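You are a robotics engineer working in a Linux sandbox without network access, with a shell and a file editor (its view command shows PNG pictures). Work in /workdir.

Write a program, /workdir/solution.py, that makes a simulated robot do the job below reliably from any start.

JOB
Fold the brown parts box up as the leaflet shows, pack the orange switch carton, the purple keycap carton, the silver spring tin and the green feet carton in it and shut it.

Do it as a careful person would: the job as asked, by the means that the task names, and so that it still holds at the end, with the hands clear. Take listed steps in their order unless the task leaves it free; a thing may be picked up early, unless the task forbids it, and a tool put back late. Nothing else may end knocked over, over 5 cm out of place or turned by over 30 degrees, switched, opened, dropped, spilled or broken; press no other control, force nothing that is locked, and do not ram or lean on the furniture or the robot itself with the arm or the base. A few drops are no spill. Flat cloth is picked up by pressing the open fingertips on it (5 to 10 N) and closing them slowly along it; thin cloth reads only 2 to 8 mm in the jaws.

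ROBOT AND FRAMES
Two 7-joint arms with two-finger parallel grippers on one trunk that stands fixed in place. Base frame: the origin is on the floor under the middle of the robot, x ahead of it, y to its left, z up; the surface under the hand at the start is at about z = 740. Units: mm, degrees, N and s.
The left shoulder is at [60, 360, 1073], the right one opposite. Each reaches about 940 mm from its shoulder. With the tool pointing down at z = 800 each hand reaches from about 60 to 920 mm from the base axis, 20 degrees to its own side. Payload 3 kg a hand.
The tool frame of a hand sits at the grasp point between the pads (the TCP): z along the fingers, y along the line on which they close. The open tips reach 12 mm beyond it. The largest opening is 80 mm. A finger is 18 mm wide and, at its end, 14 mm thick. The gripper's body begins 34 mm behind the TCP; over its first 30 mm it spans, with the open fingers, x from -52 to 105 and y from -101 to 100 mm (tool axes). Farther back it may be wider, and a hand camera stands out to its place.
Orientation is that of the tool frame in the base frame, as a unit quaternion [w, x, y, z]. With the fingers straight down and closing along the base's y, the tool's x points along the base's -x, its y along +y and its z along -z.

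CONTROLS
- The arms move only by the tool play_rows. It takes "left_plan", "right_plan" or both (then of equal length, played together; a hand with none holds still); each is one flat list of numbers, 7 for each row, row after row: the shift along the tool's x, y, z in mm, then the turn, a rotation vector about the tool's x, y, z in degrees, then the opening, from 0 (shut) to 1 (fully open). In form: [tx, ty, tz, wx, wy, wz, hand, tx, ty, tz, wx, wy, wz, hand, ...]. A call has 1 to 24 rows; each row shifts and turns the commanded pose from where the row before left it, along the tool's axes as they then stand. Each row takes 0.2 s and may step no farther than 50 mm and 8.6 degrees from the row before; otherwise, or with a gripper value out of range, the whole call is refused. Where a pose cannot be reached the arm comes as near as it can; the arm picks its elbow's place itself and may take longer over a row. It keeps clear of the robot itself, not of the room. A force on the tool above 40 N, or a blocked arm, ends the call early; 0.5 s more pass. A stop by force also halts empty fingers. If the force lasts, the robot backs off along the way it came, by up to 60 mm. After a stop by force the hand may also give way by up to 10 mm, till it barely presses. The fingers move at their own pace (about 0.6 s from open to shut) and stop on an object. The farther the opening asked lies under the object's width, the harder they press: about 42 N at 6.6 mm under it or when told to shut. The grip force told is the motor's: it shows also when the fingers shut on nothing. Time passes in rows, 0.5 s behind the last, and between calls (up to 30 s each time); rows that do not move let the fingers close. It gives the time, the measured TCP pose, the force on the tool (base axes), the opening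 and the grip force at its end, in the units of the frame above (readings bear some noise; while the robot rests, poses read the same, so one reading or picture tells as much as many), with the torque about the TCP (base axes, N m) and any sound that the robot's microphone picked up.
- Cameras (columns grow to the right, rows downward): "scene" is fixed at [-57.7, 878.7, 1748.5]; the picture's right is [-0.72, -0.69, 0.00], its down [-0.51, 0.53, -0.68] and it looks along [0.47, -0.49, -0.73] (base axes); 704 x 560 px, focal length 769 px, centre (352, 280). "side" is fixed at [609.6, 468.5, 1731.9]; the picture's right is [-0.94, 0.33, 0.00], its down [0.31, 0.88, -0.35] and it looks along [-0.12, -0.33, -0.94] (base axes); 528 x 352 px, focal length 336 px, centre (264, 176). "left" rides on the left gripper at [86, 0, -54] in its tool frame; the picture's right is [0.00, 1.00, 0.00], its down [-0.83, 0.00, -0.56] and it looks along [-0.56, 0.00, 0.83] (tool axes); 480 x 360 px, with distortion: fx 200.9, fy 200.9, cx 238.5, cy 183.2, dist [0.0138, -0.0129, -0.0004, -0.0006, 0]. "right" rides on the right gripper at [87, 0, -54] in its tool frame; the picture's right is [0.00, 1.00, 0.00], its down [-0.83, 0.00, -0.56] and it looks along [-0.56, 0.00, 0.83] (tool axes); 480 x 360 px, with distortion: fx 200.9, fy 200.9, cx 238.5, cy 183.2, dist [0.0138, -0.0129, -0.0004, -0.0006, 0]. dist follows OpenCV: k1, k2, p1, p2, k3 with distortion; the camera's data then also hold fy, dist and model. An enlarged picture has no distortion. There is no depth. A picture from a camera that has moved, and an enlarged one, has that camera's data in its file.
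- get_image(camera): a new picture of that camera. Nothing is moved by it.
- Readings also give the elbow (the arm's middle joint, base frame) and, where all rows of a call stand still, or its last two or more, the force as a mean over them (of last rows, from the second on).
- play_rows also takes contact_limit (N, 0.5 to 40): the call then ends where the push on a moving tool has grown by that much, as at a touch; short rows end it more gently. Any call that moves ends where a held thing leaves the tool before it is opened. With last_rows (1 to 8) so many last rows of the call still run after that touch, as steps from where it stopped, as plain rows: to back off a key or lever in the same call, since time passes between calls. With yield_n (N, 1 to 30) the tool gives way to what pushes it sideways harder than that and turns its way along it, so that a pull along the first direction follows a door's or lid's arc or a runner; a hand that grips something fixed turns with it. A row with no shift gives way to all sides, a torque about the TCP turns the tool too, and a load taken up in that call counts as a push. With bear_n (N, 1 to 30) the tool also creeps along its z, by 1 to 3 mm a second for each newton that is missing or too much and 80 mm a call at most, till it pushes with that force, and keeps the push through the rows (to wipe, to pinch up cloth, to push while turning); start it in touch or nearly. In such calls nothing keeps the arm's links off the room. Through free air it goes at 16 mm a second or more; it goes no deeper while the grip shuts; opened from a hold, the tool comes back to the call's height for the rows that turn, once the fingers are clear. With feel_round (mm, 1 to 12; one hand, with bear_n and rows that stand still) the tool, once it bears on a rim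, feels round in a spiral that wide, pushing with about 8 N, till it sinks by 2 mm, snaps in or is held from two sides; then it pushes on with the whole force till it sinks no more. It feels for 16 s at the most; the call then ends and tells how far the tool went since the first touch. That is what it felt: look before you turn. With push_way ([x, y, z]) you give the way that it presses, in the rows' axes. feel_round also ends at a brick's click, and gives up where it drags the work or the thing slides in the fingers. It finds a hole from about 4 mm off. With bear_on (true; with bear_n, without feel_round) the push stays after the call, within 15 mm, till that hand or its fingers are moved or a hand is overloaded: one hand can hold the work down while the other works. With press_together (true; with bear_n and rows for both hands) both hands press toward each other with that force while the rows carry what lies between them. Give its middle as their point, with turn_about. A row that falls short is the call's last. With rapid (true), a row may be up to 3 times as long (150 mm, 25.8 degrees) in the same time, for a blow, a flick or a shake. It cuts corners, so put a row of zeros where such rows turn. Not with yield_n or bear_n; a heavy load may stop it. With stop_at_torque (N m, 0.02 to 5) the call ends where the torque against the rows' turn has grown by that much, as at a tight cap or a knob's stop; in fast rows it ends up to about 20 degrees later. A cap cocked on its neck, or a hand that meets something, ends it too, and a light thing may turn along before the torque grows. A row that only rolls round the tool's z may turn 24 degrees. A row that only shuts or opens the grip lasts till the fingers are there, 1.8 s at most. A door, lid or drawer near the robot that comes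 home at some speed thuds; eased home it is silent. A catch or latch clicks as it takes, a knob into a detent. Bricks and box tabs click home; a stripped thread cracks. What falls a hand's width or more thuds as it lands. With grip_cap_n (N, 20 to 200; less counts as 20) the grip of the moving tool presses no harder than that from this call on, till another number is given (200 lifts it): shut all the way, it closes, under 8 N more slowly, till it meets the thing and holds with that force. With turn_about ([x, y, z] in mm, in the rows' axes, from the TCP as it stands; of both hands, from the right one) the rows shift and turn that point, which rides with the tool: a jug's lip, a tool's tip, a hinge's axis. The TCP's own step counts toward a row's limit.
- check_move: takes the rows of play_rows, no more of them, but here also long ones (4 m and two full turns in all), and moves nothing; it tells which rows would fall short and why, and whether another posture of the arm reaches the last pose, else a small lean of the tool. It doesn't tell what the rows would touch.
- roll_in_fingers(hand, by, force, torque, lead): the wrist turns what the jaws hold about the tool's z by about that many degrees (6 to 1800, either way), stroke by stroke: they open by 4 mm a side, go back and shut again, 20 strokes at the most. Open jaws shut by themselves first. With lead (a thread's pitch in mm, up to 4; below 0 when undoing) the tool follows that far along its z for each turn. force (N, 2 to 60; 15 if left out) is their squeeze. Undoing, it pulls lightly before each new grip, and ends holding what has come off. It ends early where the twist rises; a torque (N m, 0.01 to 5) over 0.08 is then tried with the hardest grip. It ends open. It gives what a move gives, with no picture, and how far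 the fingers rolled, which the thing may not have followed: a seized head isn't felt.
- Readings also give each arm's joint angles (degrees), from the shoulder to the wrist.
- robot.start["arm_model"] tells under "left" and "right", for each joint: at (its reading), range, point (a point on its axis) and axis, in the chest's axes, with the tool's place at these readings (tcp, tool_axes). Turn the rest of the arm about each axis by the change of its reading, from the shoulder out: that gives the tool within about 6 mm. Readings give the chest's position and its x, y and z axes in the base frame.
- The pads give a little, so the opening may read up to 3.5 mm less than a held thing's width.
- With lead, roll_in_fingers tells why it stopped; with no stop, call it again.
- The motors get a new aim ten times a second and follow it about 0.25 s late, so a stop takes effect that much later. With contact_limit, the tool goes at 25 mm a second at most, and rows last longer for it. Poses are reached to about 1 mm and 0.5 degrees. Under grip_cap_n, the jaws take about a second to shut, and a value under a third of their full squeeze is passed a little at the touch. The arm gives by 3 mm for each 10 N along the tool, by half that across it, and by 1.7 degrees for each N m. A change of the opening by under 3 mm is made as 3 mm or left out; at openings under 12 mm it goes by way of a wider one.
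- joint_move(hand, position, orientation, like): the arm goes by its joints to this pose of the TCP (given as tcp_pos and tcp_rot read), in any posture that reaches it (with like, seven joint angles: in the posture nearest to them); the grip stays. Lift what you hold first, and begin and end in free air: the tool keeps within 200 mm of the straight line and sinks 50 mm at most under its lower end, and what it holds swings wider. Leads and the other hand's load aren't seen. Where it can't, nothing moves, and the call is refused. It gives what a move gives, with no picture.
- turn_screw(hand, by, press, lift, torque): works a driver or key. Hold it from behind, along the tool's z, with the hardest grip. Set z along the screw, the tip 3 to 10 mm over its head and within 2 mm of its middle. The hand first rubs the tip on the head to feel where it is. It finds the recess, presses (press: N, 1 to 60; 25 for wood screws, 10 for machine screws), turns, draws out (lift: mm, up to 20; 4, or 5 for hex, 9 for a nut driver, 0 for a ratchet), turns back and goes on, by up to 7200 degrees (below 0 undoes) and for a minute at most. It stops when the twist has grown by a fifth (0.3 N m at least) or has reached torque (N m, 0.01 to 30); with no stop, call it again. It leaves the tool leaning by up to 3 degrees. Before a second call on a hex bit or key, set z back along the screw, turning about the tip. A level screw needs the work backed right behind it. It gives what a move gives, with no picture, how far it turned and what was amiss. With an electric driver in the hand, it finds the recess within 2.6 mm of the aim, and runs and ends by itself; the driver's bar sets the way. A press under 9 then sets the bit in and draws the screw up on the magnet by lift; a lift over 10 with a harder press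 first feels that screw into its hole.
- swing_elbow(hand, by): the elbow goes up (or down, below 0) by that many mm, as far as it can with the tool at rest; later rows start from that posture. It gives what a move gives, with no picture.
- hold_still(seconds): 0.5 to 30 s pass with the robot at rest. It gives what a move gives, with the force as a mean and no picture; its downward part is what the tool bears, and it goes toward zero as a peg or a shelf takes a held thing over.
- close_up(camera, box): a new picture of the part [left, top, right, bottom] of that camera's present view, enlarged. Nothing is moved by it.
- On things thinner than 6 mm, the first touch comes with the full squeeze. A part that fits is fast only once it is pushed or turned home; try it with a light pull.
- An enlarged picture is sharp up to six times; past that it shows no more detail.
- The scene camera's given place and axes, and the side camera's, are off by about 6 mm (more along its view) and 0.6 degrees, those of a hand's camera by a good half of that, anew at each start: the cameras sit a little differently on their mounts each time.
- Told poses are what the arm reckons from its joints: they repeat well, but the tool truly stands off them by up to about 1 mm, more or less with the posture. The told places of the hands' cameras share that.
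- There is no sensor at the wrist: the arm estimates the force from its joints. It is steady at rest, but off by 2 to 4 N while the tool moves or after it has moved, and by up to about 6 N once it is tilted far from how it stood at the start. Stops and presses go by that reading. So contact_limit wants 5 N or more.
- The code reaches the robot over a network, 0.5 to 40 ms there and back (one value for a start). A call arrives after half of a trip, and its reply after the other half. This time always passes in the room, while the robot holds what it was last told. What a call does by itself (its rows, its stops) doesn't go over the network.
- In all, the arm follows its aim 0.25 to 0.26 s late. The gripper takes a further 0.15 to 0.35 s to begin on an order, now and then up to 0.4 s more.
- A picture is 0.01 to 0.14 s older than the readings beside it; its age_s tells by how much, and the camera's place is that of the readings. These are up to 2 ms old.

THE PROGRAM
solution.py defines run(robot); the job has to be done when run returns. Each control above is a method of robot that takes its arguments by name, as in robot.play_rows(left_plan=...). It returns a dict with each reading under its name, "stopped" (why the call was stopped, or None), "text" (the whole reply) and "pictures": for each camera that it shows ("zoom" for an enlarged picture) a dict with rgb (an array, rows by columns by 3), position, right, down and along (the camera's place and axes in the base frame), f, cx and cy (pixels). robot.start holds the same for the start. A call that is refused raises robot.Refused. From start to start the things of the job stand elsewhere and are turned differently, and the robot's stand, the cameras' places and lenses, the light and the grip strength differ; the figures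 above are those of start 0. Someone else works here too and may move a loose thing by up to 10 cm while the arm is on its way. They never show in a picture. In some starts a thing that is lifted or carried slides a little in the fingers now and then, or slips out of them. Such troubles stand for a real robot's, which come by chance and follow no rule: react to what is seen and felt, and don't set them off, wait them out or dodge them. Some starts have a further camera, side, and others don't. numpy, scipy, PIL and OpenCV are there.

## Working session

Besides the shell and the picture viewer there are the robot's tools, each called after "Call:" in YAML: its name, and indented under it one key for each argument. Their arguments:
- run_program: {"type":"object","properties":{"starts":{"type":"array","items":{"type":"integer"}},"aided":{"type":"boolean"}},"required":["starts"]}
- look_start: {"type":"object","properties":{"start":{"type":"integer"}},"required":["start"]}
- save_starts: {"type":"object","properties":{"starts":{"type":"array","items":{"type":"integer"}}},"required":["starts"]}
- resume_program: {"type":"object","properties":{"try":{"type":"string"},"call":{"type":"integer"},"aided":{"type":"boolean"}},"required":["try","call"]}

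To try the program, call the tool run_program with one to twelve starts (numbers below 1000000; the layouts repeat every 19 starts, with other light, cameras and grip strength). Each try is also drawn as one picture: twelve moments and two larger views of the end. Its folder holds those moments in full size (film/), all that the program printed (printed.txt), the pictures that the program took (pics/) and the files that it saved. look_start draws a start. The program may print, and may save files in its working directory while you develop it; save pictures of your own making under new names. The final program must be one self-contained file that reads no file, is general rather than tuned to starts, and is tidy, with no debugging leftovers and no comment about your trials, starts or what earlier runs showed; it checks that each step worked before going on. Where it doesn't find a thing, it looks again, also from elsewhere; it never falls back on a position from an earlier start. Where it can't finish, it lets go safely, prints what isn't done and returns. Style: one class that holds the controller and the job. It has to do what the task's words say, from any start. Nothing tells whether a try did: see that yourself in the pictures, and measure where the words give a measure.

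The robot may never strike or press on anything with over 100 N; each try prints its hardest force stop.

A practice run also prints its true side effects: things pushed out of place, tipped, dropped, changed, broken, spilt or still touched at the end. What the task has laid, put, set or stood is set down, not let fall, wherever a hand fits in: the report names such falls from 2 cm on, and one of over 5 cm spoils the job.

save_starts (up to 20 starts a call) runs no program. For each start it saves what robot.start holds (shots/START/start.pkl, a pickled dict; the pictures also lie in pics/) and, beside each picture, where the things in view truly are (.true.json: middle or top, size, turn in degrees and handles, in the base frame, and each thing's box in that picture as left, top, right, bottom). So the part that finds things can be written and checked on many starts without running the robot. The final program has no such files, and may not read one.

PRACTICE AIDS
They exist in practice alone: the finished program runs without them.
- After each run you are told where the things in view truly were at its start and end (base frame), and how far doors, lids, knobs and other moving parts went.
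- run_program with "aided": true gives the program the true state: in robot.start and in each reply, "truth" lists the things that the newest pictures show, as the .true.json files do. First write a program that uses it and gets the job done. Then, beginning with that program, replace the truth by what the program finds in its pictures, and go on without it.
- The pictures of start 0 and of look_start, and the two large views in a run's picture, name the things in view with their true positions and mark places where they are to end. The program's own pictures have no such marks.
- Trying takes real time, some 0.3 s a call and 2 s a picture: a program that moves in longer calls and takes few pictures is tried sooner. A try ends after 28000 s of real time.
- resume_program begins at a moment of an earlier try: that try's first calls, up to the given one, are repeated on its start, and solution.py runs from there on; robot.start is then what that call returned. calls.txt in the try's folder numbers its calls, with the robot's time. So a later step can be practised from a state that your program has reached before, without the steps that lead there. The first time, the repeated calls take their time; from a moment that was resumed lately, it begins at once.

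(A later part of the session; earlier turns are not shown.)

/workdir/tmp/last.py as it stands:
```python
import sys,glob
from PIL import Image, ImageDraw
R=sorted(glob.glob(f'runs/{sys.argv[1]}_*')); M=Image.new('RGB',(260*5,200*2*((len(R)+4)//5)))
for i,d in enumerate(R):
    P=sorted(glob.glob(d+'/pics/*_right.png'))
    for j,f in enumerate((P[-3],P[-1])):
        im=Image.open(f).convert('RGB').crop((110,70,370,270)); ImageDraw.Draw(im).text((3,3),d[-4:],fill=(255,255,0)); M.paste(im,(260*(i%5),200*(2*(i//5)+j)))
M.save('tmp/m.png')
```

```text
truly, parts that move: brown parts box left side turns from 90 (shut) to 0 (open) degrees: 0 at the start, 0 to 138.1 on the way, 89.3 at the end; brown parts box front wall turns from 90 (shut) to 0 (open) degrees: -0 at the start, -0 to 91.1 on the way, 89.4 at the end; brown parts box back wall turns from 90 (shut) to 0 (open) degrees: -0 at the start, -1.2 to 90.6 on the way, 88 at the end; brown parts box left front ear turns from 90 (shut) to 0 (open) degrees: -0 at the start, -7.4 to 144.6 on the way, 89.6 at the end; brown parts box wall top turns from 90 (shut) to 0 (open) degrees: -0 at the start, -0 to 93.1 on the way, 88.2 at the end; brown parts box left back ear turns from 90 (shut) to 0 (open) degrees: 0 at the start, -7.4 to 145 on the way, 89.4 at the end; brown parts box inner wall turns from 90 (shut) to 0 (open) degrees: -0 at the start, -0 to 109.1 on the way, 90.9 at the end; brown parts box right side turns from 90 (shut) to 0 (open) degrees: 0 at the start, 0 to 139 on the way, 89.3 at the end
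The box is folded, packed and shut.

start 8023: the program ran to its end; ended at 1086 s after 638 calls; force stops 0; side effects: none; picture: runs/158_start8023/film.png
truly, at the start (base frame, mm): brown parts box middle [642.0, 201.0, 741.0], turned -47.0 degrees; orange switch carton middle [608.0, -155.0, 754.0], turned -15.0 degrees; brown parts box inside top [643.0, 203.0, 743.0], turned -47.0 degrees; purple keycap carton middle [675.0, -257.0, 753.0], turned -22.0 degrees; silver spring tin middle [580.0, -226.0, 753.0], turned -18.0 degrees; green feet carton middle [703.0, -186.0, 753.0], turned -12.0 degrees; blue order tray middle [639.0, -205.0, 746.0], turned -18.0 degrees; brown parts box front wall middle [578.0, 143.0, 741.0], turned to -0.0 degrees (shut 90.0, open 0.0); brown parts box back wall middle [705.0, 260.0, 741.0], turned to -0.0 degrees (shut 90.0, open 0.0); brown parts box left side middle [559.0, 290.0, 741.0], turned to 0.0 degrees (shut 90.0, open 0.0); brown parts box wall top middle [558.0, 124.0, 741.0], turned to -0.0 degrees (shut 90.0, open 0.0); brown parts box left front ear middle [495.0, 231.0, 741.0], turned to -0.0 degrees (shut 90.0, open 0.0); brown parts box left back ear middle [622.0, 348.0, 741.0], turned to 0.0 degrees (shut 90.0, open 0.0); brown parts box inner wall middle [538.0, 105.0, 741.0], turned to -0.0 degrees (shut 90.0, open 0.0); brown parts box right side middle [724.0, 113.0, 741.0], turned to 0.0 degrees (shut 90.0, open 0.0); brown parts box right front ear middle [660.0, 53.0, 741.0], turned to -0.0 degrees (shut 90.0, open 0.0)
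truly, at the end (base frame, mm): brown parts box middle [535.0, 149.0, 741.0], turned -24.0 degrees; orange switch carton middle [548.0, 172.0, 753.0], turned 156.0 degrees; brown parts box inside top [536.0, 151.0, 743.0], turned -24.0 degrees; purple keycap carton middle [527.0, 130.0, 752.0], turned -24.0 degrees; silver spring tin middle [592.0, 122.0, 752.0], turned -16.0 degrees; green feet carton middle [478.0, 176.0, 752.0], turned -114.0 degrees; brown parts box wall top middle [511.0, 96.0, 791.0], turned to 88.9 degrees (shut 90.0, open 0.0); brown parts box front wall middle [510.0, 93.0, 766.0], turned to 89.4 degrees (shut 90.0, open 0.0); brown parts box inner wall middle [513.0, 99.0, 767.0], turned to 90.3 degrees (shut 90.0, open 0.0); brown parts box lid flap middle [515.0, 103.0, 768.0], turned to 86.0 degrees (shut 90.0, open 0.0); brown parts box lid middle [538.0, 156.0, 789.0], turned to 93.7 degrees (shut 90.0, open 0.0); brown parts box right lid wing middle [621.0, 116.0, 771.0], turned to 89.3 degrees (shut 90.0, open 0.0); brown parts box right side middle [624.0, 110.0, 766.0], turned to 89.4 degrees (shut 90.0, open 0.0); brown parts box left front ear middle [450.0, 123.0, 766.0], turned to 89.6 degrees (shut 90.0, open 0.0); brown parts box left back ear middle [496.0, 231.0, 766.0], turned to 89.5 degrees (shut 90.0, open 0.0); brown parts box back wall middle [561.0, 206.0, 766.0], turned to 87.5 degrees (shut 90.0, open 0.0)
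truly, parts that move: brown parts box front wall turns from 90 (shut) to 0 (open) degrees: -0 at the start, -0 to 91.2 on the way, 89.4 at the end; brown parts box back wall turns from 90 (shut) to 0 (open) degrees: -0 at the start, -1.2 to 90.6 on the way, 87.5 at the end; brown parts box left side turns from 90 (shut) to 0 (open) degrees: 0 at the start, 0 to 139.7 on the way, 89.4 at the end; brown parts box wall top turns from 90 (shut) to 0 (open) degrees: -0 at the start, -0 to 93.5 on the way, 88.9 at the end; brown parts box left front ear turns from 90 (shut) to 0 (open) degrees: -0 at the start, -10.7 to 144.6 on the way, 89.6 at the end; brown parts box left back ear turns from 90 (shut) to 0 (open) degrees: 0 at the start, -10.6 to 145.3 on the way, 89.5 at the end; brown parts box inner wall turns from 90 (shut) to 0 (open) degrees: -0 at the start, -0 to 108.6 on the way, 90.3 at the end; brown parts box right side turns from 90 (shut) to 0 (open) degrees: 0 at the start, 0 to 138.4 on the way, 89.4 at the end
pack the orange switch carton: the orange switch carton first had to be laid out flat
pack the silver spring tin: the silver spring tin has moved
The box is folded, packed and shut.

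start 8024: the program ran to its end; ended at 998 s after 591 calls; force stops 0; side effects: none; picture: runs/158_start8024/film.png
truly, at the start (base frame, mm): brown parts box middle [581.0, 241.0, 741.0], turned 57.0 degrees; orange switch carton middle [669.0, -126.0, 754.0], turned -25.0 degrees; brown parts box inside top [580.0, 242.0, 743.0], turned 57.0 degrees; purple keycap carton middle [717.0, -238.0, 753.0], turned -32.0 degrees; silver spring tin middle [628.0, -191.0, 753.0], turned -28.0 degrees; green feet carton middle [757.0, -173.0, 753.0], turned -22.0 degrees; brown parts box back wall middle [509.0, 288.0, 741.0], turned to -0.0 degrees (shut 90.0, open 0.0); brown parts box left side middle [515.0, 140.0, 741.0], turned to 0.0 degrees (shut 90.0, open 0.0); brown parts box front wall middle [653.0, 194.0, 741.0], turned to -0.0 degrees (shut 90.0, open 0.0); brown parts box left back ear middle [443.0, 187.0, 741.0], turned to 0.0 degrees (shut 90.0, open 0.0); brown parts box wall top middle [677.0, 178.0, 741.0], turned to -0.0 degrees (shut 90.0, open 0.0); brown parts box left front ear middle [588.0, 92.0, 741.0], turned to -0.0 degrees (shut 90.0, open 0.0); brown parts box right side middle [648.0, 342.0, 741.0], turned to -0.0 degrees (shut 90.0, open 0.0); brown parts box inner wall middle [700.0, 163.0, 741.0], turned to -0.0 degrees (shut 90.0, open 0.0); brown parts box lid middle [441.0, 333.0, 741.0], turned to -0.0 degrees (shut 90.0, open 0.0); brown parts box right back ear middle [576.0, 389.0, 741.0], turned to 0.0 degrees (shut 90.0, open 0.0)
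truly, at the end (base frame, mm): brown parts box middle [536.0, 150.0, 741.0], turned -24.0 degrees; orange switch carton middle [546.0, 174.0, 753.0], turned 157.0 degrees; brown parts box inside top [536.0, 151.0, 743.0], turned -24.0 degrees; purple keycap carton middle [528.0, 131.0, 752.0], turned -24.0 degrees; silver spring tin middle [592.0, 124.0, 752.0], turned -29.0 degrees; green feet carton middle [478.0, 177.0, 752.0], turned -113.0 degrees; brown parts box wall top middle [512.0, 96.0, 791.0], turned to 89.5 degrees (shut 90.0, open 0.0); brown parts box right front ear middle [574.0, 69.0, 766.0], turned to 89.6 degrees (shut 90.0, open 0.0); brown parts box front wall middle [511.0, 93.0, 766.0], turned to 89.4 degrees (shut 90.0, open 0.0); brown parts box inner wall middle [514.0, 100.0, 766.0], turned to 89.7 degrees (shut 90.0, open 0.0); brown parts box lid flap middle [515.0, 104.0, 767.0], turned to 85.6 degrees (shut 90.0, open 0.0); brown parts box lid middle [538.0, 156.0, 789.0], turned to 94.1 degrees (shut 90.0, open 0.0); brown parts box right lid wing middle [622.0, 117.0, 771.0], turned to 89.9 degrees (shut 90.0, open 0.0); brown parts box right side middle [624.0, 111.0, 766.0], turned to 89.6 degrees (shut 90.0, open 0.0); brown parts box left front ear middle [450.0, 123.0, 766.0], turned to 89.6 degrees (shut 90.0, open 0.0); brown parts box left back ear middle [496.0, 231.0, 766.0], turned to 89.4 degrees (shut 90.0, open 0.0)
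truly, parts that move: brown parts box back wall turns from 90 (shut) to 0 (open) degrees: -0 at the start, -1.2 to 90.5 on the way, 87.5 at the end; brown parts box left side turns from 90 (shut) to 0 (open) degrees: 0 at the start, 0 to 139.6 on the way, 89.6 at the end; brown parts box front wall turns from 90 (shut) to 0 (open) degrees: -0 at the start, -0 to 91 on the way, 89.4 at the end; brown parts box left back ear turns from 90 (shut) to 0 (open) degrees: 0 at the start, -10.6 to 144.8 on the way, 89.4 at the end; brown parts box wall top turns from 90 (shut) to 0 (open) degrees: -0 at the start, -0 to 96.5 on the way, 89.5 at the end; brown parts box left front ear turns from 90 (shut) to 0 (open) degrees: -0 at the start, -10.6 to 145.1 on the way, 89.6 at the end; brown parts box right side turns from 90 (shut) to 0 (open) degrees: -0 at the start, -0 to 139.2 on the way, 89.6 at the end; brown parts box inner wall turns from 90 (shut) to 0 (open) degrees: -0 at the start, -0 to 109.2 on the way, 89.7 at the end
The box is folded, packed and shut.

start 8025: the program ran to its end; ended at 1004 s after 609 calls; force stops 0; side effects: none; picture: runs/158_start8025/film.png
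truly, at the start (base frame, mm): brown parts box middle [555.0, 113.0, 741.0], turned -99.0 degrees; orange switch carton middle [617.0, -130.0, 754.0], turned -69.0 degrees; brown parts box inside top [556.0, 112.0, 743.0], turned -99.0 degrees; purple keycap carton middle [574.0, -244.0, 753.0], turned -76.0 degrees; silver spring tin middle [543.0, -149.0, 753.0], turned -72.0 degrees; green feet carton middle [648.0, -225.0, 753.0], turned -66.0 degrees; brown parts box front wall middle [470.0, 127.0, 741.0], turned to -0.0 degrees (shut 90.0, open 0.0); brown parts box wall top middle [442.0, 131.0, 741.0], turned to -0.0 degrees (shut 90.0, open 0.0); brown parts box left front ear middle [488.0, 246.0, 741.0], turned to -0.0 degrees (shut 90.0, open 0.0); brown parts box left side middle [574.0, 232.0, 741.0], turned to 0.0 degrees (shut 90.0, open 0.0); brown parts box inner wall middle [415.0, 135.0, 741.0], turned to -0.0 degrees (shut 90.0, open 0.0); blue order tray middle [595.0, -184.0, 746.0], turned -72.0 degrees; brown parts box back wall middle [640.0, 99.0, 741.0], turned to -0.0 degrees (shut 90.0, open 0.0); brown parts box left back ear middle [659.0, 218.0, 741.0], turned to 0.0 degrees (shut 90.0, open 0.0); brown parts box right front ear middle [449.0, 7.0, 741.0], turned to -0.0 degrees (shut 90.0, open 0.0); brown parts box right side middle [535.0, -7.0, 741.0], turned to 0.0 degrees (shut 90.0, open 0.0)
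truly, at the end (base frame, mm): brown parts box middle [499.0, 149.0, 741.0], turned -24.0 degrees; orange switch carton middle [509.0, 172.0, 753.0], turned 156.0 degrees; brown parts box inside top [499.0, 151.0, 743.0], turned -24.0 degrees; purple keycap carton middle [490.0, 130.0, 752.0], turned -24.0 degrees; silver spring tin middle [556.0, 122.0, 752.0], turned -71.0 degrees; green feet carton middle [440.0, 174.0, 752.0], turned -114.0 degrees; brown parts box wall top middle [475.0, 96.0, 791.0], turned to 87.8 degrees (shut 90.0, open 0.0); brown parts box right front ear middle [537.0, 68.0, 766.0], turned to 89.6 degrees (shut 90.0, open 0.0); brown parts box front wall middle [474.0, 93.0, 766.0], turned to 89.4 degrees (shut 90.0, open 0.0); brown parts box inner wall middle [476.0, 99.0, 767.0], turned to 91.4 degrees (shut 90.0, open 0.0); brown parts box lid flap middle [478.0, 103.0, 767.0], turned to 85.7 degrees (shut 90.0, open 0.0); brown parts box lid middle [501.0, 156.0, 789.0], turned to 94.0 degrees (shut 90.0, open 0.0); brown parts box right lid wing middle [584.0, 116.0, 771.0], turned to 90.6 degrees (shut 90.0, open 0.0); brown parts box right side middle [587.0, 110.0, 766.0], turned to 89.6 degrees (shut 90.0, open 0.0); brown parts box left front ear middle [413.0, 123.0, 766.0], turned to 89.6 degrees (shut 90.0, open 0.0); brown parts box left back ear middle [459.0, 231.0, 766.0], turned to 89.4 degrees (shut 90.0, open 0.0)
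truly, parts that move: brown parts box front wall turns from 90 (shut) to 0 (open) degrees: -0 at the start, -0 to 91.1 on the way, 89.4 at the end; brown parts box wall top turns from 90 (shut) to 0 (open) degrees: -0 at the start, -0 to 90.1 on the way, 87.8 at the end; brown parts box left front ear turns from 90 (shut) to 0 (open) degrees: -0 at the start, -11 to 145 on the way, 89.6 at the end; brown parts box left side turns from 90 (shut) to 0 (open) degrees: 0 at the start, 0 to 139.8 on the way, 89.6 at the end; brown parts box inner wall turns from 90 (shut) to 0 (open) degrees: -0 at the start, -0 to 108.4 on the way, 91.4 at the end; brown parts box back wall turns from 90 (shut) to 0 (open) degrees: -0 at the start, -1 to 91 on the way, 87.5 at the end; brown parts box left back ear turns from 90 (shut) to 0 (open) degrees: 0 at the start, -10.9 to 145.2 on the way, 89.4 at the end; brown parts box right front ear turns from 90 (shut) to 0 (open) degrees: -0 at the start, -11.4 to 144.3 on the way, 89.6 at the end
pack the orange switch carton: the orange switch carton has moved
The box is folded, packed and shut.

start 8026: the program ran to its end; ended at 1003 s after 591 calls; force stops 0; side effects: none; picture: runs/158_start8026/film.png
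truly, at the start (base frame, mm): brown parts box middle [525.0, 262.0, 741.0], turned -41.0 degrees; orange switch carton middle [463.0, -223.0, 754.0], turned 103.0 degrees; brown parts box inside top [526.0, 263.0, 743.0], turned -41.0 degrees; purple keycap carton middle [522.0, -117.0, 753.0], turned 96.0 degrees; silver spring tin middle [539.0, -215.0, 753.0], turned 100.0 degrees; green feet carton middle [446.0, -125.0, 753.0], turned 106.0 degrees; brown parts box front wall middle [469.0, 197.0, 741.0], turned to -0.0 degrees (shut 90.0, open 0.0); brown parts box wall top middle [451.0, 176.0, 741.0], turned to -0.0 degrees (shut 90.0, open 0.0); brown parts box inner wall middle [433.0, 155.0, 741.0], turned to -0.0 degrees (shut 90.0, open 0.0); brown parts box right front ear middle [560.0, 117.0, 741.0], turned to -0.0 degrees (shut 90.0, open 0.0); brown parts box right side middle [617.0, 183.0, 741.0], turned to 0.0 degrees (shut 90.0, open 0.0); brown parts box left front ear middle [376.0, 275.0, 741.0], turned to -0.0 degrees (shut 90.0, open 0.0); brown parts box back wall middle [581.0, 328.0, 741.0], turned to -0.0 degrees (shut 90.0, open 0.0); blue order tray middle [493.0, -173.0, 746.0], turned 100.0 degrees; brown parts box left side middle [433.0, 341.0, 741.0], turned to 0.0 degrees (shut 90.0, open 0.0); brown parts box right back ear middle [673.0, 248.0, 741.0], turned to 0.0 degrees (shut 90.0, open 0.0)
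truly, at the end (base frame, mm): brown parts box middle [503.0, 148.0, 741.0], turned -24.0 degrees; orange switch carton middle [515.0, 171.0, 753.0], turned -24.0 degrees; purple keycap carton middle [494.0, 129.0, 752.0], turned 155.0 degrees; silver spring tin middle [560.0, 120.0, 752.0], turned 101.0 degrees; green feet carton middle [446.0, 175.0, 752.0], turned 66.0 degrees; brown parts box wall top middle [479.0, 95.0, 791.0], turned to 88.6 degrees (shut 90.0, open 0.0); brown parts box front wall middle [478.0, 92.0, 766.0], turned to 89.4 degrees (shut 90.0, open 0.0); brown parts box inner wall middle [481.0, 98.0, 767.0], turned to 90.6 degrees (shut 90.0, open 0.0); brown parts box lid flap middle [482.0, 102.0, 768.0], turned to 86.3 degrees (shut 90.0, open 0.0); brown parts box lid middle [506.0, 154.0, 789.0], turned to 93.4 degrees (shut 90.0, open 0.0); brown parts box right lid wing middle [589.0, 115.0, 771.0], turned to 89.7 degrees (shut 90.0, open 0.0); brown parts box right side middle [591.0, 109.0, 766.0], turned to 89.4 degrees (shut 90.0, open 0.0); brown parts box left front ear middle [417.0, 122.0, 766.0], turned to 89.6 degrees (shut 90.0, open 0.0); brown parts box left back ear middle [464.0, 230.0, 766.0], turned to 89.4 degrees (shut 90.0, open 0.0); brown parts box back wall middle [528.0, 205.0, 766.0], turned to 87.8 degrees (shut 90.0, open 0.0); brown parts box right back ear middle [590.0, 173.0, 766.0], turned to 89.4 degrees (shut 90.0, open 0.0)
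truly, parts that move: brown parts box front wall turns from 90 (shut) to 0 (open) degrees: -0 at the start, -0 to 91.1 on the way, 89.4 at the end; brown parts box wall top turns from 90 (shut) to 0 (open) degrees: -0 at the start, -0 to 96.5 on the way, 88.6 at the end; brown parts box inner wall turns from 90 (shut) to 0 (open) degrees: -0 at the start, -0 to 109.2 on the way, 90.6 at the end; brown parts box right front ear turns from 90 (shut) to 0 (open) degrees: -0 at the start, -8.6 to 145.6 on the way, 89.6 at the end; brown parts box right side turns from 90 (shut) to 0 (open) degrees: 0 at the start, 0 to 138.7 on the way, 89.4 at the end; brown parts box left front ear turns from 90 (shut) to 0 (open) degrees: -0 at the start, -10.9 to 144.1 on the way, 89.6 at the end; brown parts box back wall turns from 90 (shut) to 0 (open) degrees: -0 at the start, -1.2 to 90.6 on the way, 87.8 at the end; brown parts box left side turns from 90 (shut) to 0 (open) degrees: 0 at the start, 0 to 139.8 on the way, 89.4 at the end
The box is folded, packed and shut.

start 8027: the program ran to its end; ended at 1003 s after 609 calls; force stops 0; side effects: none; picture: runs/158_start8027/film.png
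truly, at the start (base frame, mm): brown parts box middle [470.0, 262.0, 741.0], turned -133.0 degrees; orange switch carton middle [456.0, -127.0, 754.0], turned -45.0 degrees; brown parts box inside top [471.0, 260.0, 743.0], turned -133.0 degrees; purple keycap carton middle [464.0, -248.0, 753.0], turned -52.0 degrees; silver spring tin middle [397.0, -174.0, 753.0], turned -48.0 degrees; green feet carton middle [523.0, -201.0, 753.0], turned -42.0 degrees; brown parts box back wall middle [533.0, 202.0, 741.0], turned to -0.0 degrees (shut 90.0, open 0.0); brown parts box left side middle [553.0, 350.0, 741.0], turned to 0.0 degrees (shut 90.0, open 0.0); blue order tray middle [458.0, -186.0, 746.0], turned -48.0 degrees; brown parts box front wall middle [407.0, 321.0, 741.0], turned to -0.0 degrees (shut 90.0, open 0.0); brown parts box left back ear middle [615.0, 291.0, 741.0], turned to 0.0 degrees (shut 90.0, open 0.0); brown parts box wall top middle [387.0, 340.0, 741.0], turned to -0.0 degrees (shut 90.0, open 0.0); brown parts box left front ear middle [489.0, 410.0, 741.0], turned to -0.0 degrees (shut 90.0, open 0.0); brown parts box right side middle [387.0, 173.0, 741.0], turned to 0.0 degrees (shut 90.0, open 0.0); brown parts box lid middle [591.0, 147.0, 741.0], turned to -0.0 degrees (shut 90.0, open 0.0); brown parts box inner wall middle [367.0, 359.0, 741.0], turned to -0.0 degrees (shut 90.0, open 0.0)
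truly, at the end (base frame, mm): brown parts box middle [498.0, 151.0, 741.0], turned -24.0 degrees; orange switch carton middle [508.0, 174.0, 753.0], turned 156.0 degrees; brown parts box inside top [499.0, 153.0, 743.0], turned -24.0 degrees; purple keycap carton middle [490.0, 133.0, 752.0], turned -24.0 degrees; silver spring tin middle [556.0, 124.0, 752.0], turned -47.0 degrees; green feet carton middle [440.0, 177.0, 752.0], turned -114.0 degrees; brown parts box wall top middle [475.0, 98.0, 791.0], turned to 87.8 degrees (shut 90.0, open 0.0); brown parts box right front ear middle [536.0, 71.0, 766.0], turned to 89.6 degrees (shut 90.0, open 0.0); brown parts box front wall middle [473.0, 95.0, 766.0], turned to 89.4 degrees (shut 90.0, open 0.0); brown parts box inner wall middle [476.0, 101.0, 767.0], turned to 91.4 degrees (shut 90.0, open 0.0); brown parts box lid flap middle [478.0, 105.0, 767.0], turned to 85.6 degrees (shut 90.0, open 0.0); brown parts box lid middle [501.0, 158.0, 789.0], turned to 94.1 degrees (shut 90.0, open 0.0); brown parts box right lid wing middle [585.0, 119.0, 771.0], turned to 89.3 degrees (shut 90.0, open 0.0); brown parts box right side middle [587.0, 113.0, 766.0], turned to 89.5 degrees (shut 90.0, open 0.0); brown parts box left back ear middle [458.0, 233.0, 766.0], turned to 89.5 degrees (shut 90.0, open 0.0); brown parts box left front ear middle [413.0, 125.0, 766.0], turned to 89.6 degrees (shut 90.0, open 0.0)
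truly, parts that move: brown parts box back wall turns from 90 (shut) to 0 (open) degrees: -0 at the start, -1.1 to 91.2 on the way, 87.5 at the end; brown parts box left side turns from 90 (shut) to 0 (open) degrees: 0 at the start, 0 to 139 on the way, 89.5 at the end; brown parts box front wall turns from 90 (shut) to 0 (open) degrees: -0 at the start, -0 to 91.2 on the way, 89.4 at the end; brown parts box left back ear turns from 90 (shut) to 0 (open) degrees: 0 at the start, -9.2 to 145.5 on the way, 89.5 at the end; brown parts box wall top turns from 90 (shut) to 0 (open) degrees: -0 at the start, -0 to 93.1 on the way, 87.8 at the end; brown parts box left front ear turns from 90 (shut) to 0 (open) degrees: -0 at the start, -9.2 to 144.7 on the way, 89.6 at the end; brown parts box right side turns from 90 (shut) to 0 (open) degrees: 0 at the start, 0 to 137.8 on the way, 89.5 at the end; brown parts box lid turns from 90 (shut) to 0 (open) degrees: -0 at the start, -0.4 to 94.1 on the way, 94.1 at the end
pack the purple keycap carton: the purple keycap carton has moved
The box is folded, packed and shut.

start 8028: the program ran to its end; ended at 987 s after 590 calls; force stops 0; side effects: none; picture: runs/158_start8028/film.png
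truly, at the start (base frame, mm): brown parts box middle [512.0, 193.0, 741.0], turned 0.0 degrees; orange switch carton middle [486.0, -265.0, 754.0], turned -167.0 degrees; brown parts box inside top [512.0, 195.0, 743.0], turned 0.0 degrees; purple keycap carton middle [380.0, -207.0, 753.0], turned -174.0 degrees; silver spring tin middle [478.0, -190.0, 753.0], turned -170.0 degrees; green feet carton middle [388.0, -283.0, 753.0], turned -164.0 degrees; brown parts box right side middle [633.0, 194.0, 741.0], turned to 0.0 degrees (shut 90.0, open 0.0); brown parts box right front ear middle [633.0, 106.0, 741.0], turned to -0.0 degrees (shut 90.0, open 0.0); brown parts box front wall middle [512.0, 107.0, 741.0], turned to -0.0 degrees (shut 90.0, open 0.0); brown parts box right back ear middle [633.0, 279.0, 741.0], turned to 0.0 degrees (shut 90.0, open 0.0); brown parts box wall top middle [512.0, 79.0, 741.0], turned to -0.0 degrees (shut 90.0, open 0.0); brown parts box back wall middle [512.0, 280.0, 741.0], turned to -0.0 degrees (shut 90.0, open 0.0); brown parts box inner wall middle [512.0, 52.0, 741.0], turned to -0.0 degrees (shut 90.0, open 0.0); blue order tray middle [435.0, -236.0, 746.0], turned -170.0 degrees; teal t-shirt middle [479.0, -536.0, 786.0], its own corners (two of the hem, then the upper outer ends) [[577.0, -579.0, 742.0], [545.0, -560.0, 741.0], [576.0, -496.0, 770.0], [575.0, -510.0, 744.0]], the middle of its top edge [420.0, -515.0, 819.0], 12% lying open; parts box leaflet middle [886.0, 249.0, 873.0], turned -96.0 degrees
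truly, at the end (base frame, mm): brown parts box middle [499.0, 148.0, 741.0], turned -24.0 degrees; orange switch carton middle [511.0, 171.0, 753.0], turned 156.0 degrees; brown parts box inside top [500.0, 150.0, 743.0], turned -24.0 degrees; purple keycap carton middle [491.0, 129.0, 752.0], turned 155.0 degrees; silver spring tin middle [556.0, 120.0, 752.0], turned -169.0 degrees; green feet carton middle [442.0, 174.0, 752.0], turned 66.0 degrees; brown parts box wall top middle [475.0, 95.0, 791.0], turned to 87.8 degrees (shut 90.0, open 0.0); brown parts box right front ear middle [537.0, 68.0, 766.0], turned to 89.6 degrees (shut 90.0, open 0.0); brown parts box front wall middle [474.0, 92.0, 766.0], turned to 89.4 degrees (shut 90.0, open 0.0); brown parts box inner wall middle [477.0, 98.0, 767.0], turned to 91.4 degrees (shut 90.0, open 0.0); brown parts box lid flap middle [479.0, 103.0, 766.0], turned to 85.1 degrees (shut 90.0, open 0.0); brown parts box lid middle [502.0, 155.0, 788.0], turned to 94.6 degrees (shut 90.0, open 0.0); brown parts box right lid wing middle [585.0, 116.0, 770.0], turned to 90.3 degrees (shut 90.0, open 0.0); brown parts box right side middle [587.0, 109.0, 766.0], turned to 89.6 degrees (shut 90.0, open 0.0); brown parts box left front ear middle [414.0, 123.0, 766.0], turned to 89.6 degrees (shut 90.0, open 0.0); brown parts box left back ear middle [460.0, 230.0, 766.0], turned to 89.4 degrees (shut 90.0, open 0.0)
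truly, parts that move: brown parts box right side turns from 90 (shut) to 0 (open) degrees: 0 at the start, 0 to 138.4 on the way, 89.6 at the end; brown parts box right front ear turns from 90 (shut) to 0 (open) degrees: -0 at the start, -8 to 145.1 on the way, 89.6 at the end; brown parts box front wall turns from 90 (shut) to 0 (open) degrees: -0 at the start, -0 to 91.2 on the way, 89.4 at the end; brown parts box right back ear turns from 90 (shut) to 0 (open) degrees: 0 at the start, -7.9 to 145.4 on the way, 89.4 at the end; brown parts box wall top turns from 90 (shut) to 0 (open) degrees: -0 at the start, -0 to 92.3 on the way, 87.8 at the end; brown parts box back wall turns from 90 (shut) to 0 (open) degrees: -0 at the start, -1.1 to 90.7 on the way, 87.6 at the end; brown parts box inner wall turns from 90 (shut) to 0 (open) degrees: -0 at the start, -0 to 108.6 on the way, 91.4 at the end; brown parts box lid turns from 90 (shut) to 0 (open) degrees: -0 at the start, -0.5 to 94.6 on the way, 94.6 at the end
The box is folded, packed and shut.

start 8029: the program ran to its end; ended at 1012 s after 608 calls; force stops 0; side effects: none; picture: runs/158_start8029/film.png
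truly, at the start (base frame, mm): brown parts box middle [491.0, 319.0, 741.0], turned 23.0 degrees; orange switch carton middle [462.0, -117.0, 754.0], turned 15.0 degrees; brown parts box inside top [490.0, 320.0, 743.0], turned 23.0 degrees; purple keycap carton middle [570.0, -172.0, 753.0], turned 8.0 degrees; silver spring tin middle [473.0, -193.0, 753.0], turned 12.0 degrees; green feet carton middle [559.0, -96.0, 753.0], turned 18.0 degrees; brown parts box front wall middle [524.0, 239.0, 741.0], turned to -0.0 degrees (shut 90.0, open 0.0); brown parts box wall top middle [535.0, 213.0, 741.0], turned to -0.0 degrees (shut 90.0, open 0.0); brown parts box inner wall middle [546.0, 188.0, 741.0], turned to -0.0 degrees (shut 90.0, open 0.0); brown parts box left front ear middle [413.0, 191.0, 741.0], turned to -0.0 degrees (shut 90.0, open 0.0); brown parts box left side middle [379.0, 271.0, 741.0], turned to 0.0 degrees (shut 90.0, open 0.0); brown parts box right front ear middle [636.0, 285.0, 741.0], turned to -0.0 degrees (shut 90.0, open 0.0); blue order tray middle [514.0, -145.0, 746.0], turned 12.0 degrees; brown parts box back wall middle [457.0, 398.0, 741.0], turned to -0.0 degrees (shut 90.0, open 0.0); brown parts box right side middle [602.0, 366.0, 741.0], turned to 0.0 degrees (shut 90.0, open 0.0); brown parts box left back ear middle [346.0, 351.0, 741.0], turned to 0.0 degrees (shut 90.0, open 0.0)
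truly, at the end (base frame, mm): brown parts box middle [498.0, 151.0, 741.0], turned -23.0 degrees; orange switch carton middle [508.0, 174.0, 753.0], turned -22.0 degrees; purple keycap carton middle [490.0, 131.0, 752.0], turned -23.0 degrees; silver spring tin middle [555.0, 125.0, 752.0], turned 14.0 degrees; green feet carton middle [438.0, 175.0, 752.0], turned -113.0 degrees; brown parts box wall top middle [475.0, 97.0, 791.0], turned to 87.9 degrees (shut 90.0, open 0.0); brown parts box right front ear middle [537.0, 71.0, 766.0], turned to 89.6 degrees (shut 90.0, open 0.0); brown parts box front wall middle [474.0, 94.0, 766.0], turned to 89.4 degrees (shut 90.0, open 0.0); brown parts box lid flap middle [478.0, 105.0, 769.0], turned to 86.3 degrees (shut 90.0, open 0.0); brown parts box inner wall middle [476.0, 101.0, 767.0], turned to 91.3 degrees (shut 90.0, open 0.0); brown parts box lid middle [501.0, 158.0, 790.0], turned to 93.3 degrees (shut 90.0, open 0.0); brown parts box right lid wing middle [584.0, 119.0, 772.0], turned to 90.8 degrees (shut 90.0, open 0.0); brown parts box right side middle [587.0, 113.0, 766.0], turned to 89.4 degrees (shut 90.0, open 0.0); brown parts box left front ear middle [413.0, 124.0, 766.0], turned to 89.6 degrees (shut 90.0, open 0.0); brown parts box left back ear middle [457.0, 232.0, 766.0], turned to 89.4 degrees (shut 90.0, open 0.0); brown parts box back wall middle [522.0, 209.0, 766.0], turned to 87.5 degrees (shut 90.0, open 0.0)
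truly, parts that move: brown parts box front wall turns from 90 (shut) to 0 (open) degrees: -0 at the start, -0 to 91.1 on the way, 89.4 at the end; brown parts box wall top turns from 90 (shut) to 0 (open) degrees: -0 at the start, -0 to 94.3 on the way, 87.9 at the end; brown parts box inner wall turns from 90 (shut) to 0 (open) degrees: -0 at the start, -0 to 109.7 on the way, 91.3 at the end; brown parts box left front ear turns from 90 (shut) to 0 (open) degrees: -0 at the start, -12.2 to 144.8 on the way, 89.6 at the end; brown parts box left side turns from 90 (shut) to 0 (open) degrees: 0 at the start, 0 to 140.4 on the way, 89.4 at the end; brown parts box right front ear turns from 90 (shut) to 0 (open) degrees: -0 at the start, -8.5 to 144.5 on the way, 89.6 at the end; brown parts box back wall turns from 90 (shut) to 0 (open) degrees: -0 at the start, -1 to 91.4 on the way, 87.5 at the end; brown parts box right side turns from 90 (shut) to 0 (open) degrees: 0 at the start, 0 to 138.6 on the way, 89.4 at the end
pack the orange switch carton: the orange switch carton has moved
The box is folded, packed and shut.
```

```bash
cd /workdir && python3 tmp/last.py 158 && ls -la tmp/m.png && cat runs/158_start8023/printed.txt && grep -il "slip\|slid\|drop" runs/158_start*/printed.txt; ls runs/158_start8023
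```

```text
-rw-r--r-- 1 agent agent 1424146 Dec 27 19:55 tmp/m.png
pack the orange switch carton: the orange switch carton first had to be laid out flat
pack the silver spring tin: the silver spring tin has moved
The box is folded, packed and shut.
calls.txt
film
film.png
pics
printed.txt
solution.py
```

View /workdir/runs/158_start8023/film.png

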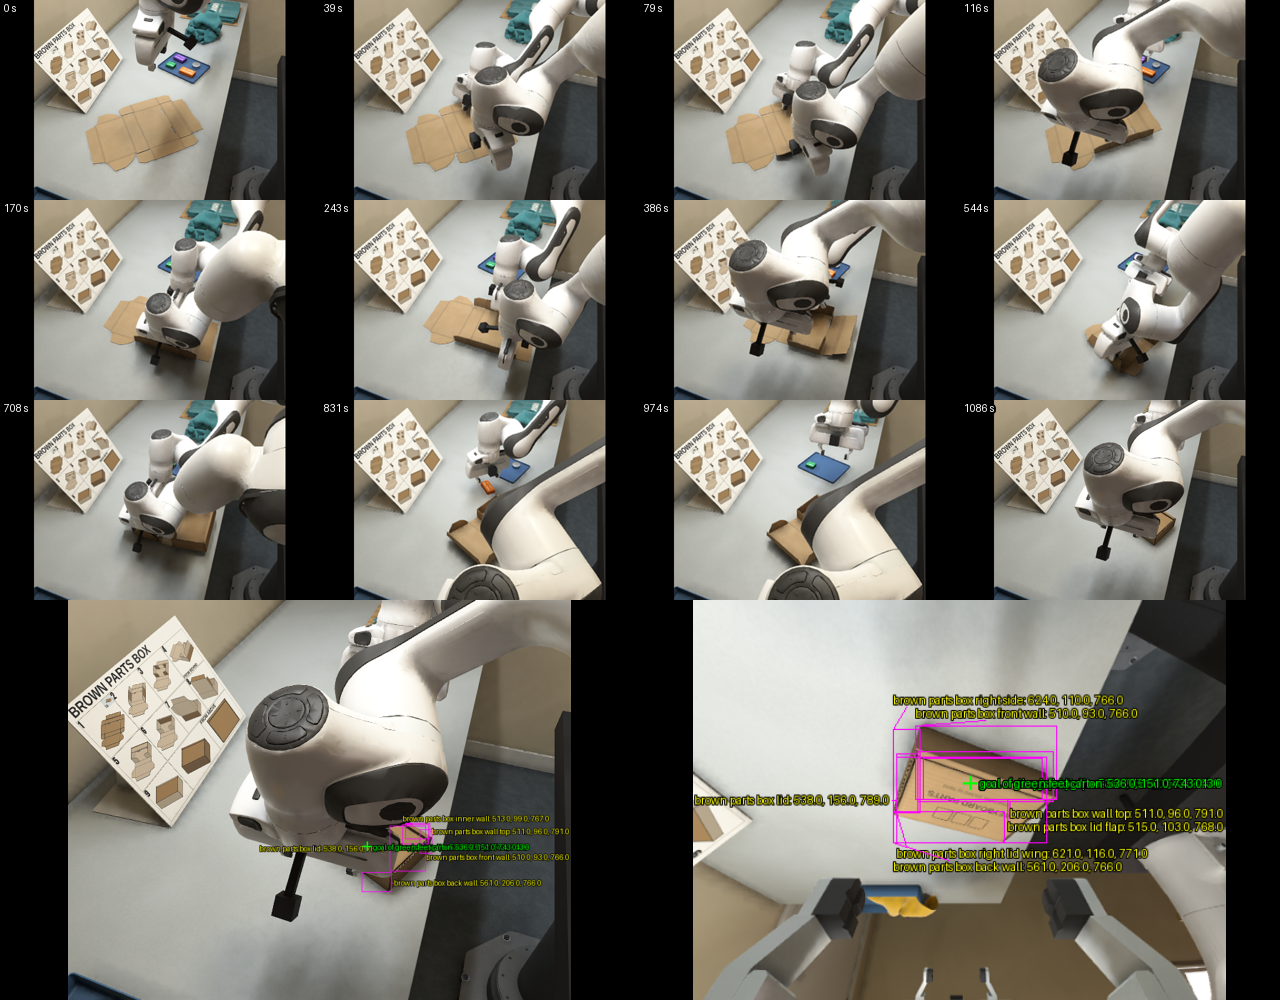

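View /workdir/tmp/m.png

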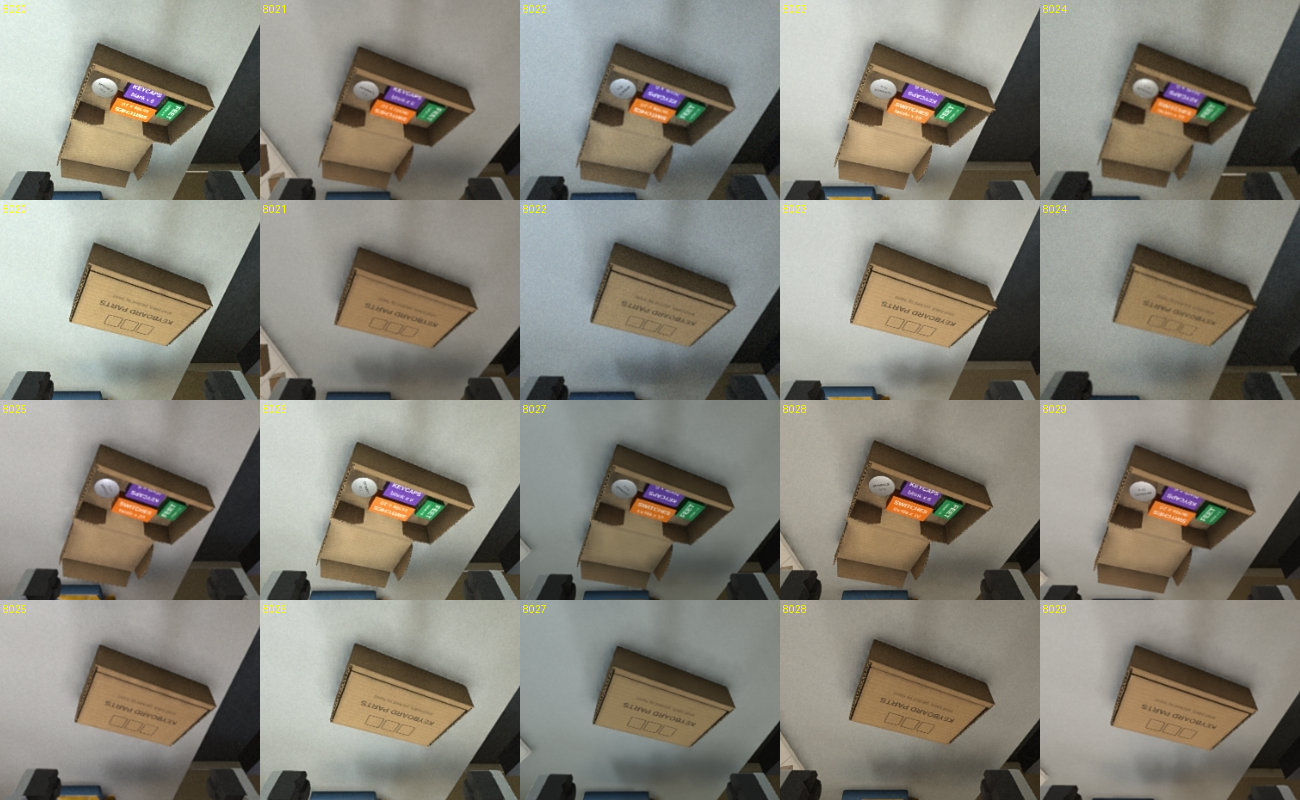

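```bash
cd /workdir && ls runs/158_start8023/pics | grep png | tr '\n' ' '; echo; sed -n 455,530p runs/158_start8023/calls.txt | cut -c1-170; grep -n "laid out flat" -B40 -A5 solution.py | sed -n 1,90p
```

```text
000_left.png 000_right.png 000_scene.png 000_side.png 002_left.png 003_right.png 008_left.png 009_right.png 011_left.png 012_right.png 016_left.png 017_right.png 030_left.png 031_right.png 079_left.png 080_right.png 087_left.png 088_right.png 100_left.png 101_right.png 111_left.png 112_right.png 152_left.png 153_right.png 160_left.png 161_right.png 192_left.png 193_right.png 200_left.png 201_right.png 230_left.png 231_right.png 236_left.png 237_right.png 248_left.png 249_right.png 253_left.png 254_right.png 284_left.png 285_right.png 291_left.png 292_right.png 302_left.png 303_right.png 310_left.png 311_right.png 323_left.png 324_right.png 329_left.png 330_right.png 345_left.png 346_right.png 351_left.png 352_right.png 363_left.png 364_right.png 373_left.png 374_right.png 409_left.png 410_right.png 420_left.png 421_right.png 456_left.png 457_right.png 462_left.png 463_right.png 473_left.png 474_right.png 479_left.png 480_right.png 490_left.png 491_right.png 496_right.png 498_right.png 500_right.png 502_right.png 519_left.png 520_right.png 525_right.png 527_right.png 530_right.png 533_right.png 538_left.png 539_right.png 546_right.png 549_left.png 550_right.png 555_right.png 557_right.png 560_right.png 563_right.png 568_left.png 569_right.png 576_right.png 578_left.png 579_right.png 584_right.png 586_right.png 590_right.png 593_right.png 599_left.png 600_right.png 605_right.png 607_right.png 610_right.png 613_right.png 618_left.png 619_right.png 626_right.png 628_left.png 629_right.png 635_right.png 637_right.png 640_right.png 643_right.png 648_left.png 649_right.png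 656_right.png 658_left.png 659_right.png 663_left.png 664_right.png 692_left.png 693_right.png 
455 822.4 s play_rows
456 824.1 s play_rows
457 825.1 s play_rows
458 828.0 s play_rows
459 829.7 s play_rows
460 831.0 s play_rows
461 832.1 s play_rows
462 833.6 s play_rows
463 834.4 s play_rows
464 835.3 s play_rows
465 837.3 s play_rows
466 839.4 s play_rows
467 839.5 s get_image
468 839.5 s get_image
469 840.6 s joint_move
470 841.4 s joint_move
471 843.1 s play_rows
472 846.5 s play_rows
473 846.5 s get_image
474 849.6 s play_rows
475 849.6 s get_image
476 851.7 s play_rows
477 852.4 s play_rows
478 852.5 s get_image
479 853.5 s play_rows
480 854.2 s play_rows
481 854.3 s get_image
482 855.1 s play_rows
483 856.9 s play_rows
484 858.3 s play_rows
485 863.3 s play_rows
486 863.3 s get_image
487 863.4 s get_image
488 865.0 s play_rows
489 866.9 s play_rows
490 868.3 s play_rows
491 870.2 s play_rows
492 871.1 s play_rows
493 872.5 s play_rows
494 872.5 s get_image
495 876.9 s play_rows
496 877.0 s get_image
497 877.0 s get_image
498 878.1 s joint_move
499 879.0 s joint_move
500 881.5 s play_rows
501 884.9 s play_rows
502 884.9 s get_image
503 887.9 s play_rows
504 887.9 s get_image
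505 889.5 s play_rows
506 890.2 s play_rows
507 890.3 s get_image
508 891.3 s play_rows
509 892.1 s play_rows
510 892.1 s get_image
511 892.9 s play_rows
512 894.7 s play_rows
513 896.3 s play_rows
514 899.1 s play_rows
515 899.1 s get_image
516 899.2 s get_image
517 900.6 s play_rows
518 902.6 s play_rows
519 903.9 s play_rows
520 905.4 s play_rows
521 906.5 s play_rows
522 907.4 s play_rows
523 907.5 s get_image
524 910.2 s play_rows
525 910.3 s get_image
526 910.3 s get_image
527 912.0 s joint_move
528 913.6 s joint_move
529 915.4 s play_rows
530 918.7 s play_rows
1264-            self.bring(place)
1265-            self.achieve(f'raise the {name}', self.standing(name, least=70), partial(self.stand_up, [name]))
1266-        for side in HANDS:
1267-            self.bring(place)
1268-            self.achieve(f'fold the {side} ears in', self.standing(f'{side} front ear', f'{side} back ear', least=64),
1269-                         partial(self.fold_ears, side))
1270-        self.achieve('start the front wall', self.standing('front wall', least=22), self.start_front_wall)
1271-        self.bring(place)
1272-        self.achieve('lock the front wall', lambda: self.locked, self.lock_front_wall)
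1273-
1274-    def fold_lid(self):
1275-        self.bring(self.across)
1276-        self.achieve('fold the back wall', self.standing('back wall', least=30), self.fold_back_wall)
1277-        self.achieve('fold the flap', self.is_laid_open, self.crease_flap)
1278-        for name in ('left lid wing', 'right lid wing'):
1279-            self.bring(vec(max(455, self.edge + 85), max(180, self.tray + 175), -90))
1280-            self.achieve(f'raise the {name}', self.standing(name, least=84), partial(self.stand_up, [name]))
1281-        self.bring(self.across)
1282-        self.achieve('seat the tabs', self.standing('wall top', least=85), self.seat_tabs)
1283-
1284-    # ---------------------------------------------------------------- packing
1285-
1286-    def look_down(self, spot, camera):
1287-        self.travel({'right': (vec(*spot[:2], TABLE + 210) + 70 * heading(camera), tool(camera), OPEN)}, 130)
1288-        return self.photograph('right')
1289-
1290-    def find_part(self, name):
1291-        """Look for a part where it was last, on the tray, in the box and round about, till it is seen lying flat."""
1292-        spots = [self.tray_middle, self.box[:2], (420, -60), (650, -60), (420, -300), (650, -300)]
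1293-        if name in self.seen:
1294-            spots.insert(0, np.clip(self.seen[name][:2], (420, -300), (650, 170)))
1295-        for spot in spots:
1296-            views = [self.look_down(spot, camera) for camera in (180, 270)]
1297-            place = self.search_part(views, name, vec(*spot))
1298-            if place is not None and len(self.missed) < 2:
1299-                return place
1300-            views.append(self.look_down(spot, 360))
1301-            pose = self.search_upset(views, name, vec(*spot))
1302-            if pose:
1303-                self.lay_out(name, views, *pose)
1304:                raise Setback(f'the {name} first had to be laid out flat')
1305-        raise Impasse(f'the {name} was not found')
1306-
1307-    def best_grip(self, name, views, middle, R):
1308-        """The grip from above on a part lying any way that best clears the box and the other parts."""
1309-        places = {part: self.search_part(views, part, middle[:2]) for part in PARTS if part != name}
```

```bash
cd /workdir && python3 - <<'E'
from PIL import Image, ImageDraw
names=['491_right','496_right','498_right','500_right','502_right','520_right','525_right','527_right','530_right','533_right','539_right','546_right']
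W,H=400,300
m=Image.new('RGB',(W*4,H*3))
for i,n in enumerate(names):
    im=Image.open(f'runs/158_start8023/pics/{n}.png').convert('RGB').resize((W,H))
    ImageDraw.Draw(im).text((4,4),n,fill=(255,255,0))
    m.paste(im,((i%4)*W,(i//4)*H))
m.save('tmp/o8023.png')
E
sed -n 425,470p runs/158_start8023/calls.txt | cut -c1-170; sed -n 1307,1365p solution.py
```

```text
425 776.2 s joint_move
426 777.2 s joint_move
427 779.1 s play_rows
428 781.0 s play_rows
429 781.0 s get_image
430 781.1 s get_image
431 782.1 s play_rows
432 783.6 s play_rows
433 785.2 s play_rows
434 785.9 s play_rows
435 789.5 s hold_still
436 791.2 s play_rows
437 792.1 s play_rows
438 794.1 s play_rows
439 794.1 s get_image
440 794.2 s get_image
441 795.3 s joint_move
442 796.1 s joint_move
443 798.6 s play_rows
444 801.9 s play_rows
445 802.0 s get_image
446 804.9 s play_rows
447 805.0 s get_image
448 808.7 s play_rows
449 808.8 s get_image
450 814.6 s play_rows
451 814.6 s get_image
452 817.3 s play_rows
453 818.2 s play_rows
454 820.5 s play_rows
455 822.4 s play_rows
456 824.1 s play_rows
457 825.1 s play_rows
458 828.0 s play_rows
459 829.7 s play_rows
460 831.0 s play_rows
461 832.1 s play_rows
462 833.6 s play_rows
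463 834.4 s play_rows
464 835.3 s play_rows
465 837.3 s play_rows
466 839.4 s play_rows
467 839.5 s get_image
468 839.5 s get_image
469 840.6 s joint_move
470 841.4 s joint_move
    def best_grip(self, name, views, middle, R):
        """The grip from above on a part lying any way that best clears the box and the other parts."""
        places = {part: self.search_part(views, part, middle[:2]) for part in PARTS if part != name}
        solids = self.panels(self.box, self.angle)
        solids += [top_face(part, *place) for part, place in places.items() if place is not None]
        edges = np.vstack([np.linspace(a, b, 40) for solid in solids for a, b in itertools.combinations(solid, 2)])
        spans = list(zip(R.T, PARTS[name].size))
        if not PARTS[name].hues:
            spans += [(heading(azimuth), PARTS[name].size[0]) for azimuth in range(0, 180, 20)]
        point = vec(*middle[:2], max(middle[2] - 3, body(name, middle, R)[:, 2].max() - 33, TABLE + 8))
        choices = []
        for (axis, span), margin in itertools.product(spans, (30, 18, 8)):
            camera = wrap(2 * np.degrees(np.arctan2(-axis[0], axis[1])), 540) / 2
            pose = tip(point, tool(camera), min(OPEN, span + margin))
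            x, y, z = ((edges - pose[0]) @ pose[1]).T
            fingers = (np.abs(x) < 11) & (np.abs(y) < pose[2] / 2 + np.interp(z, (-34, TIP), (26, 15))) & (z < TIP)
            clashes = (fingers | (np.abs(x) < 22) & (np.abs(y) < 102) & (z < -34)).sum()
            repeats = sum(abs(pose[1][:, 1] @ missed[1][:, 1]) > 0.9 for missed in self.missed)
            awkward = 40 * axis[2] ** 2 + 40 / (pose[2] - span) + 2 * (span < 27)
            choices.append((3 * clashes ** 0.5 + 3 * repeats + awkward, pose))
        return min(choices, key=lambda choice: choice[0])[1]

    def lower(self, pose, step=5):
        """Come down to a base-frame pose or till something is touched. Gives the height that is left."""
        self.play({'right': [pose]}, step, may_touch=True, contact_limit=9)
        return self.measured('right')[0][2] - pose[0][2]

    def release(self):
        self.nudge('right', opening=min(OPEN, self.width('right') + 8))
        self.rise('right', 100)

    def lay_out(self, name, views, middle, R):
        """Take a part that stands, leans or is hemmed in to a free spot, and lean it over there if it may stand."""
        tin = not PARTS[name].hues
        grip = self.best_grip(name, views, middle, R)
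        spot = self.free_spot([*views, self.look_down(self.tray_middle, 270)], middle, on_tray=tin)
        self.seen[name] = middle
        self.missed.append(grip)
        self.travel({'right': grip}, 130)
        self.play({'right': [shifted(grip, 35 * Z)]})
        if self.lower(grip) > 7:
            raise Setback(f'the fingers cannot get round the {name}')
        self.nudge('right', opening=0)
        if self.width('right') < 13:
            raise Setback(f'the fingers missed the {name}')
        self.missed, self.seen[name] = [], spot
        if self.width('right') < 27:
            down = tip(spot + 50 * Z, tool(315, 225, 42), 0)
        else:
            down = tip(spot + 7 * Z, tool(315, 135, 48 if tin or abs(R[2, 2]) < 0.7 else 0), 0)
        self.travel({'right': down}, grip[0][2] + 75 - TABLE)
        self.play({'right': [(vec(*down[0][:2], TABLE + 65), down[1], 0)]}, 25)
        self.lower(down, 4)
        self.nudge('right', opening=OPEN)
        self.nudge('right', -50 * down[1][:, 2], step=15)
        self.rise('right', 130)

    def pick(self, name):
        """Come down on a part, looking again on the way, and grip it. Gives the pose of the grip."""
```

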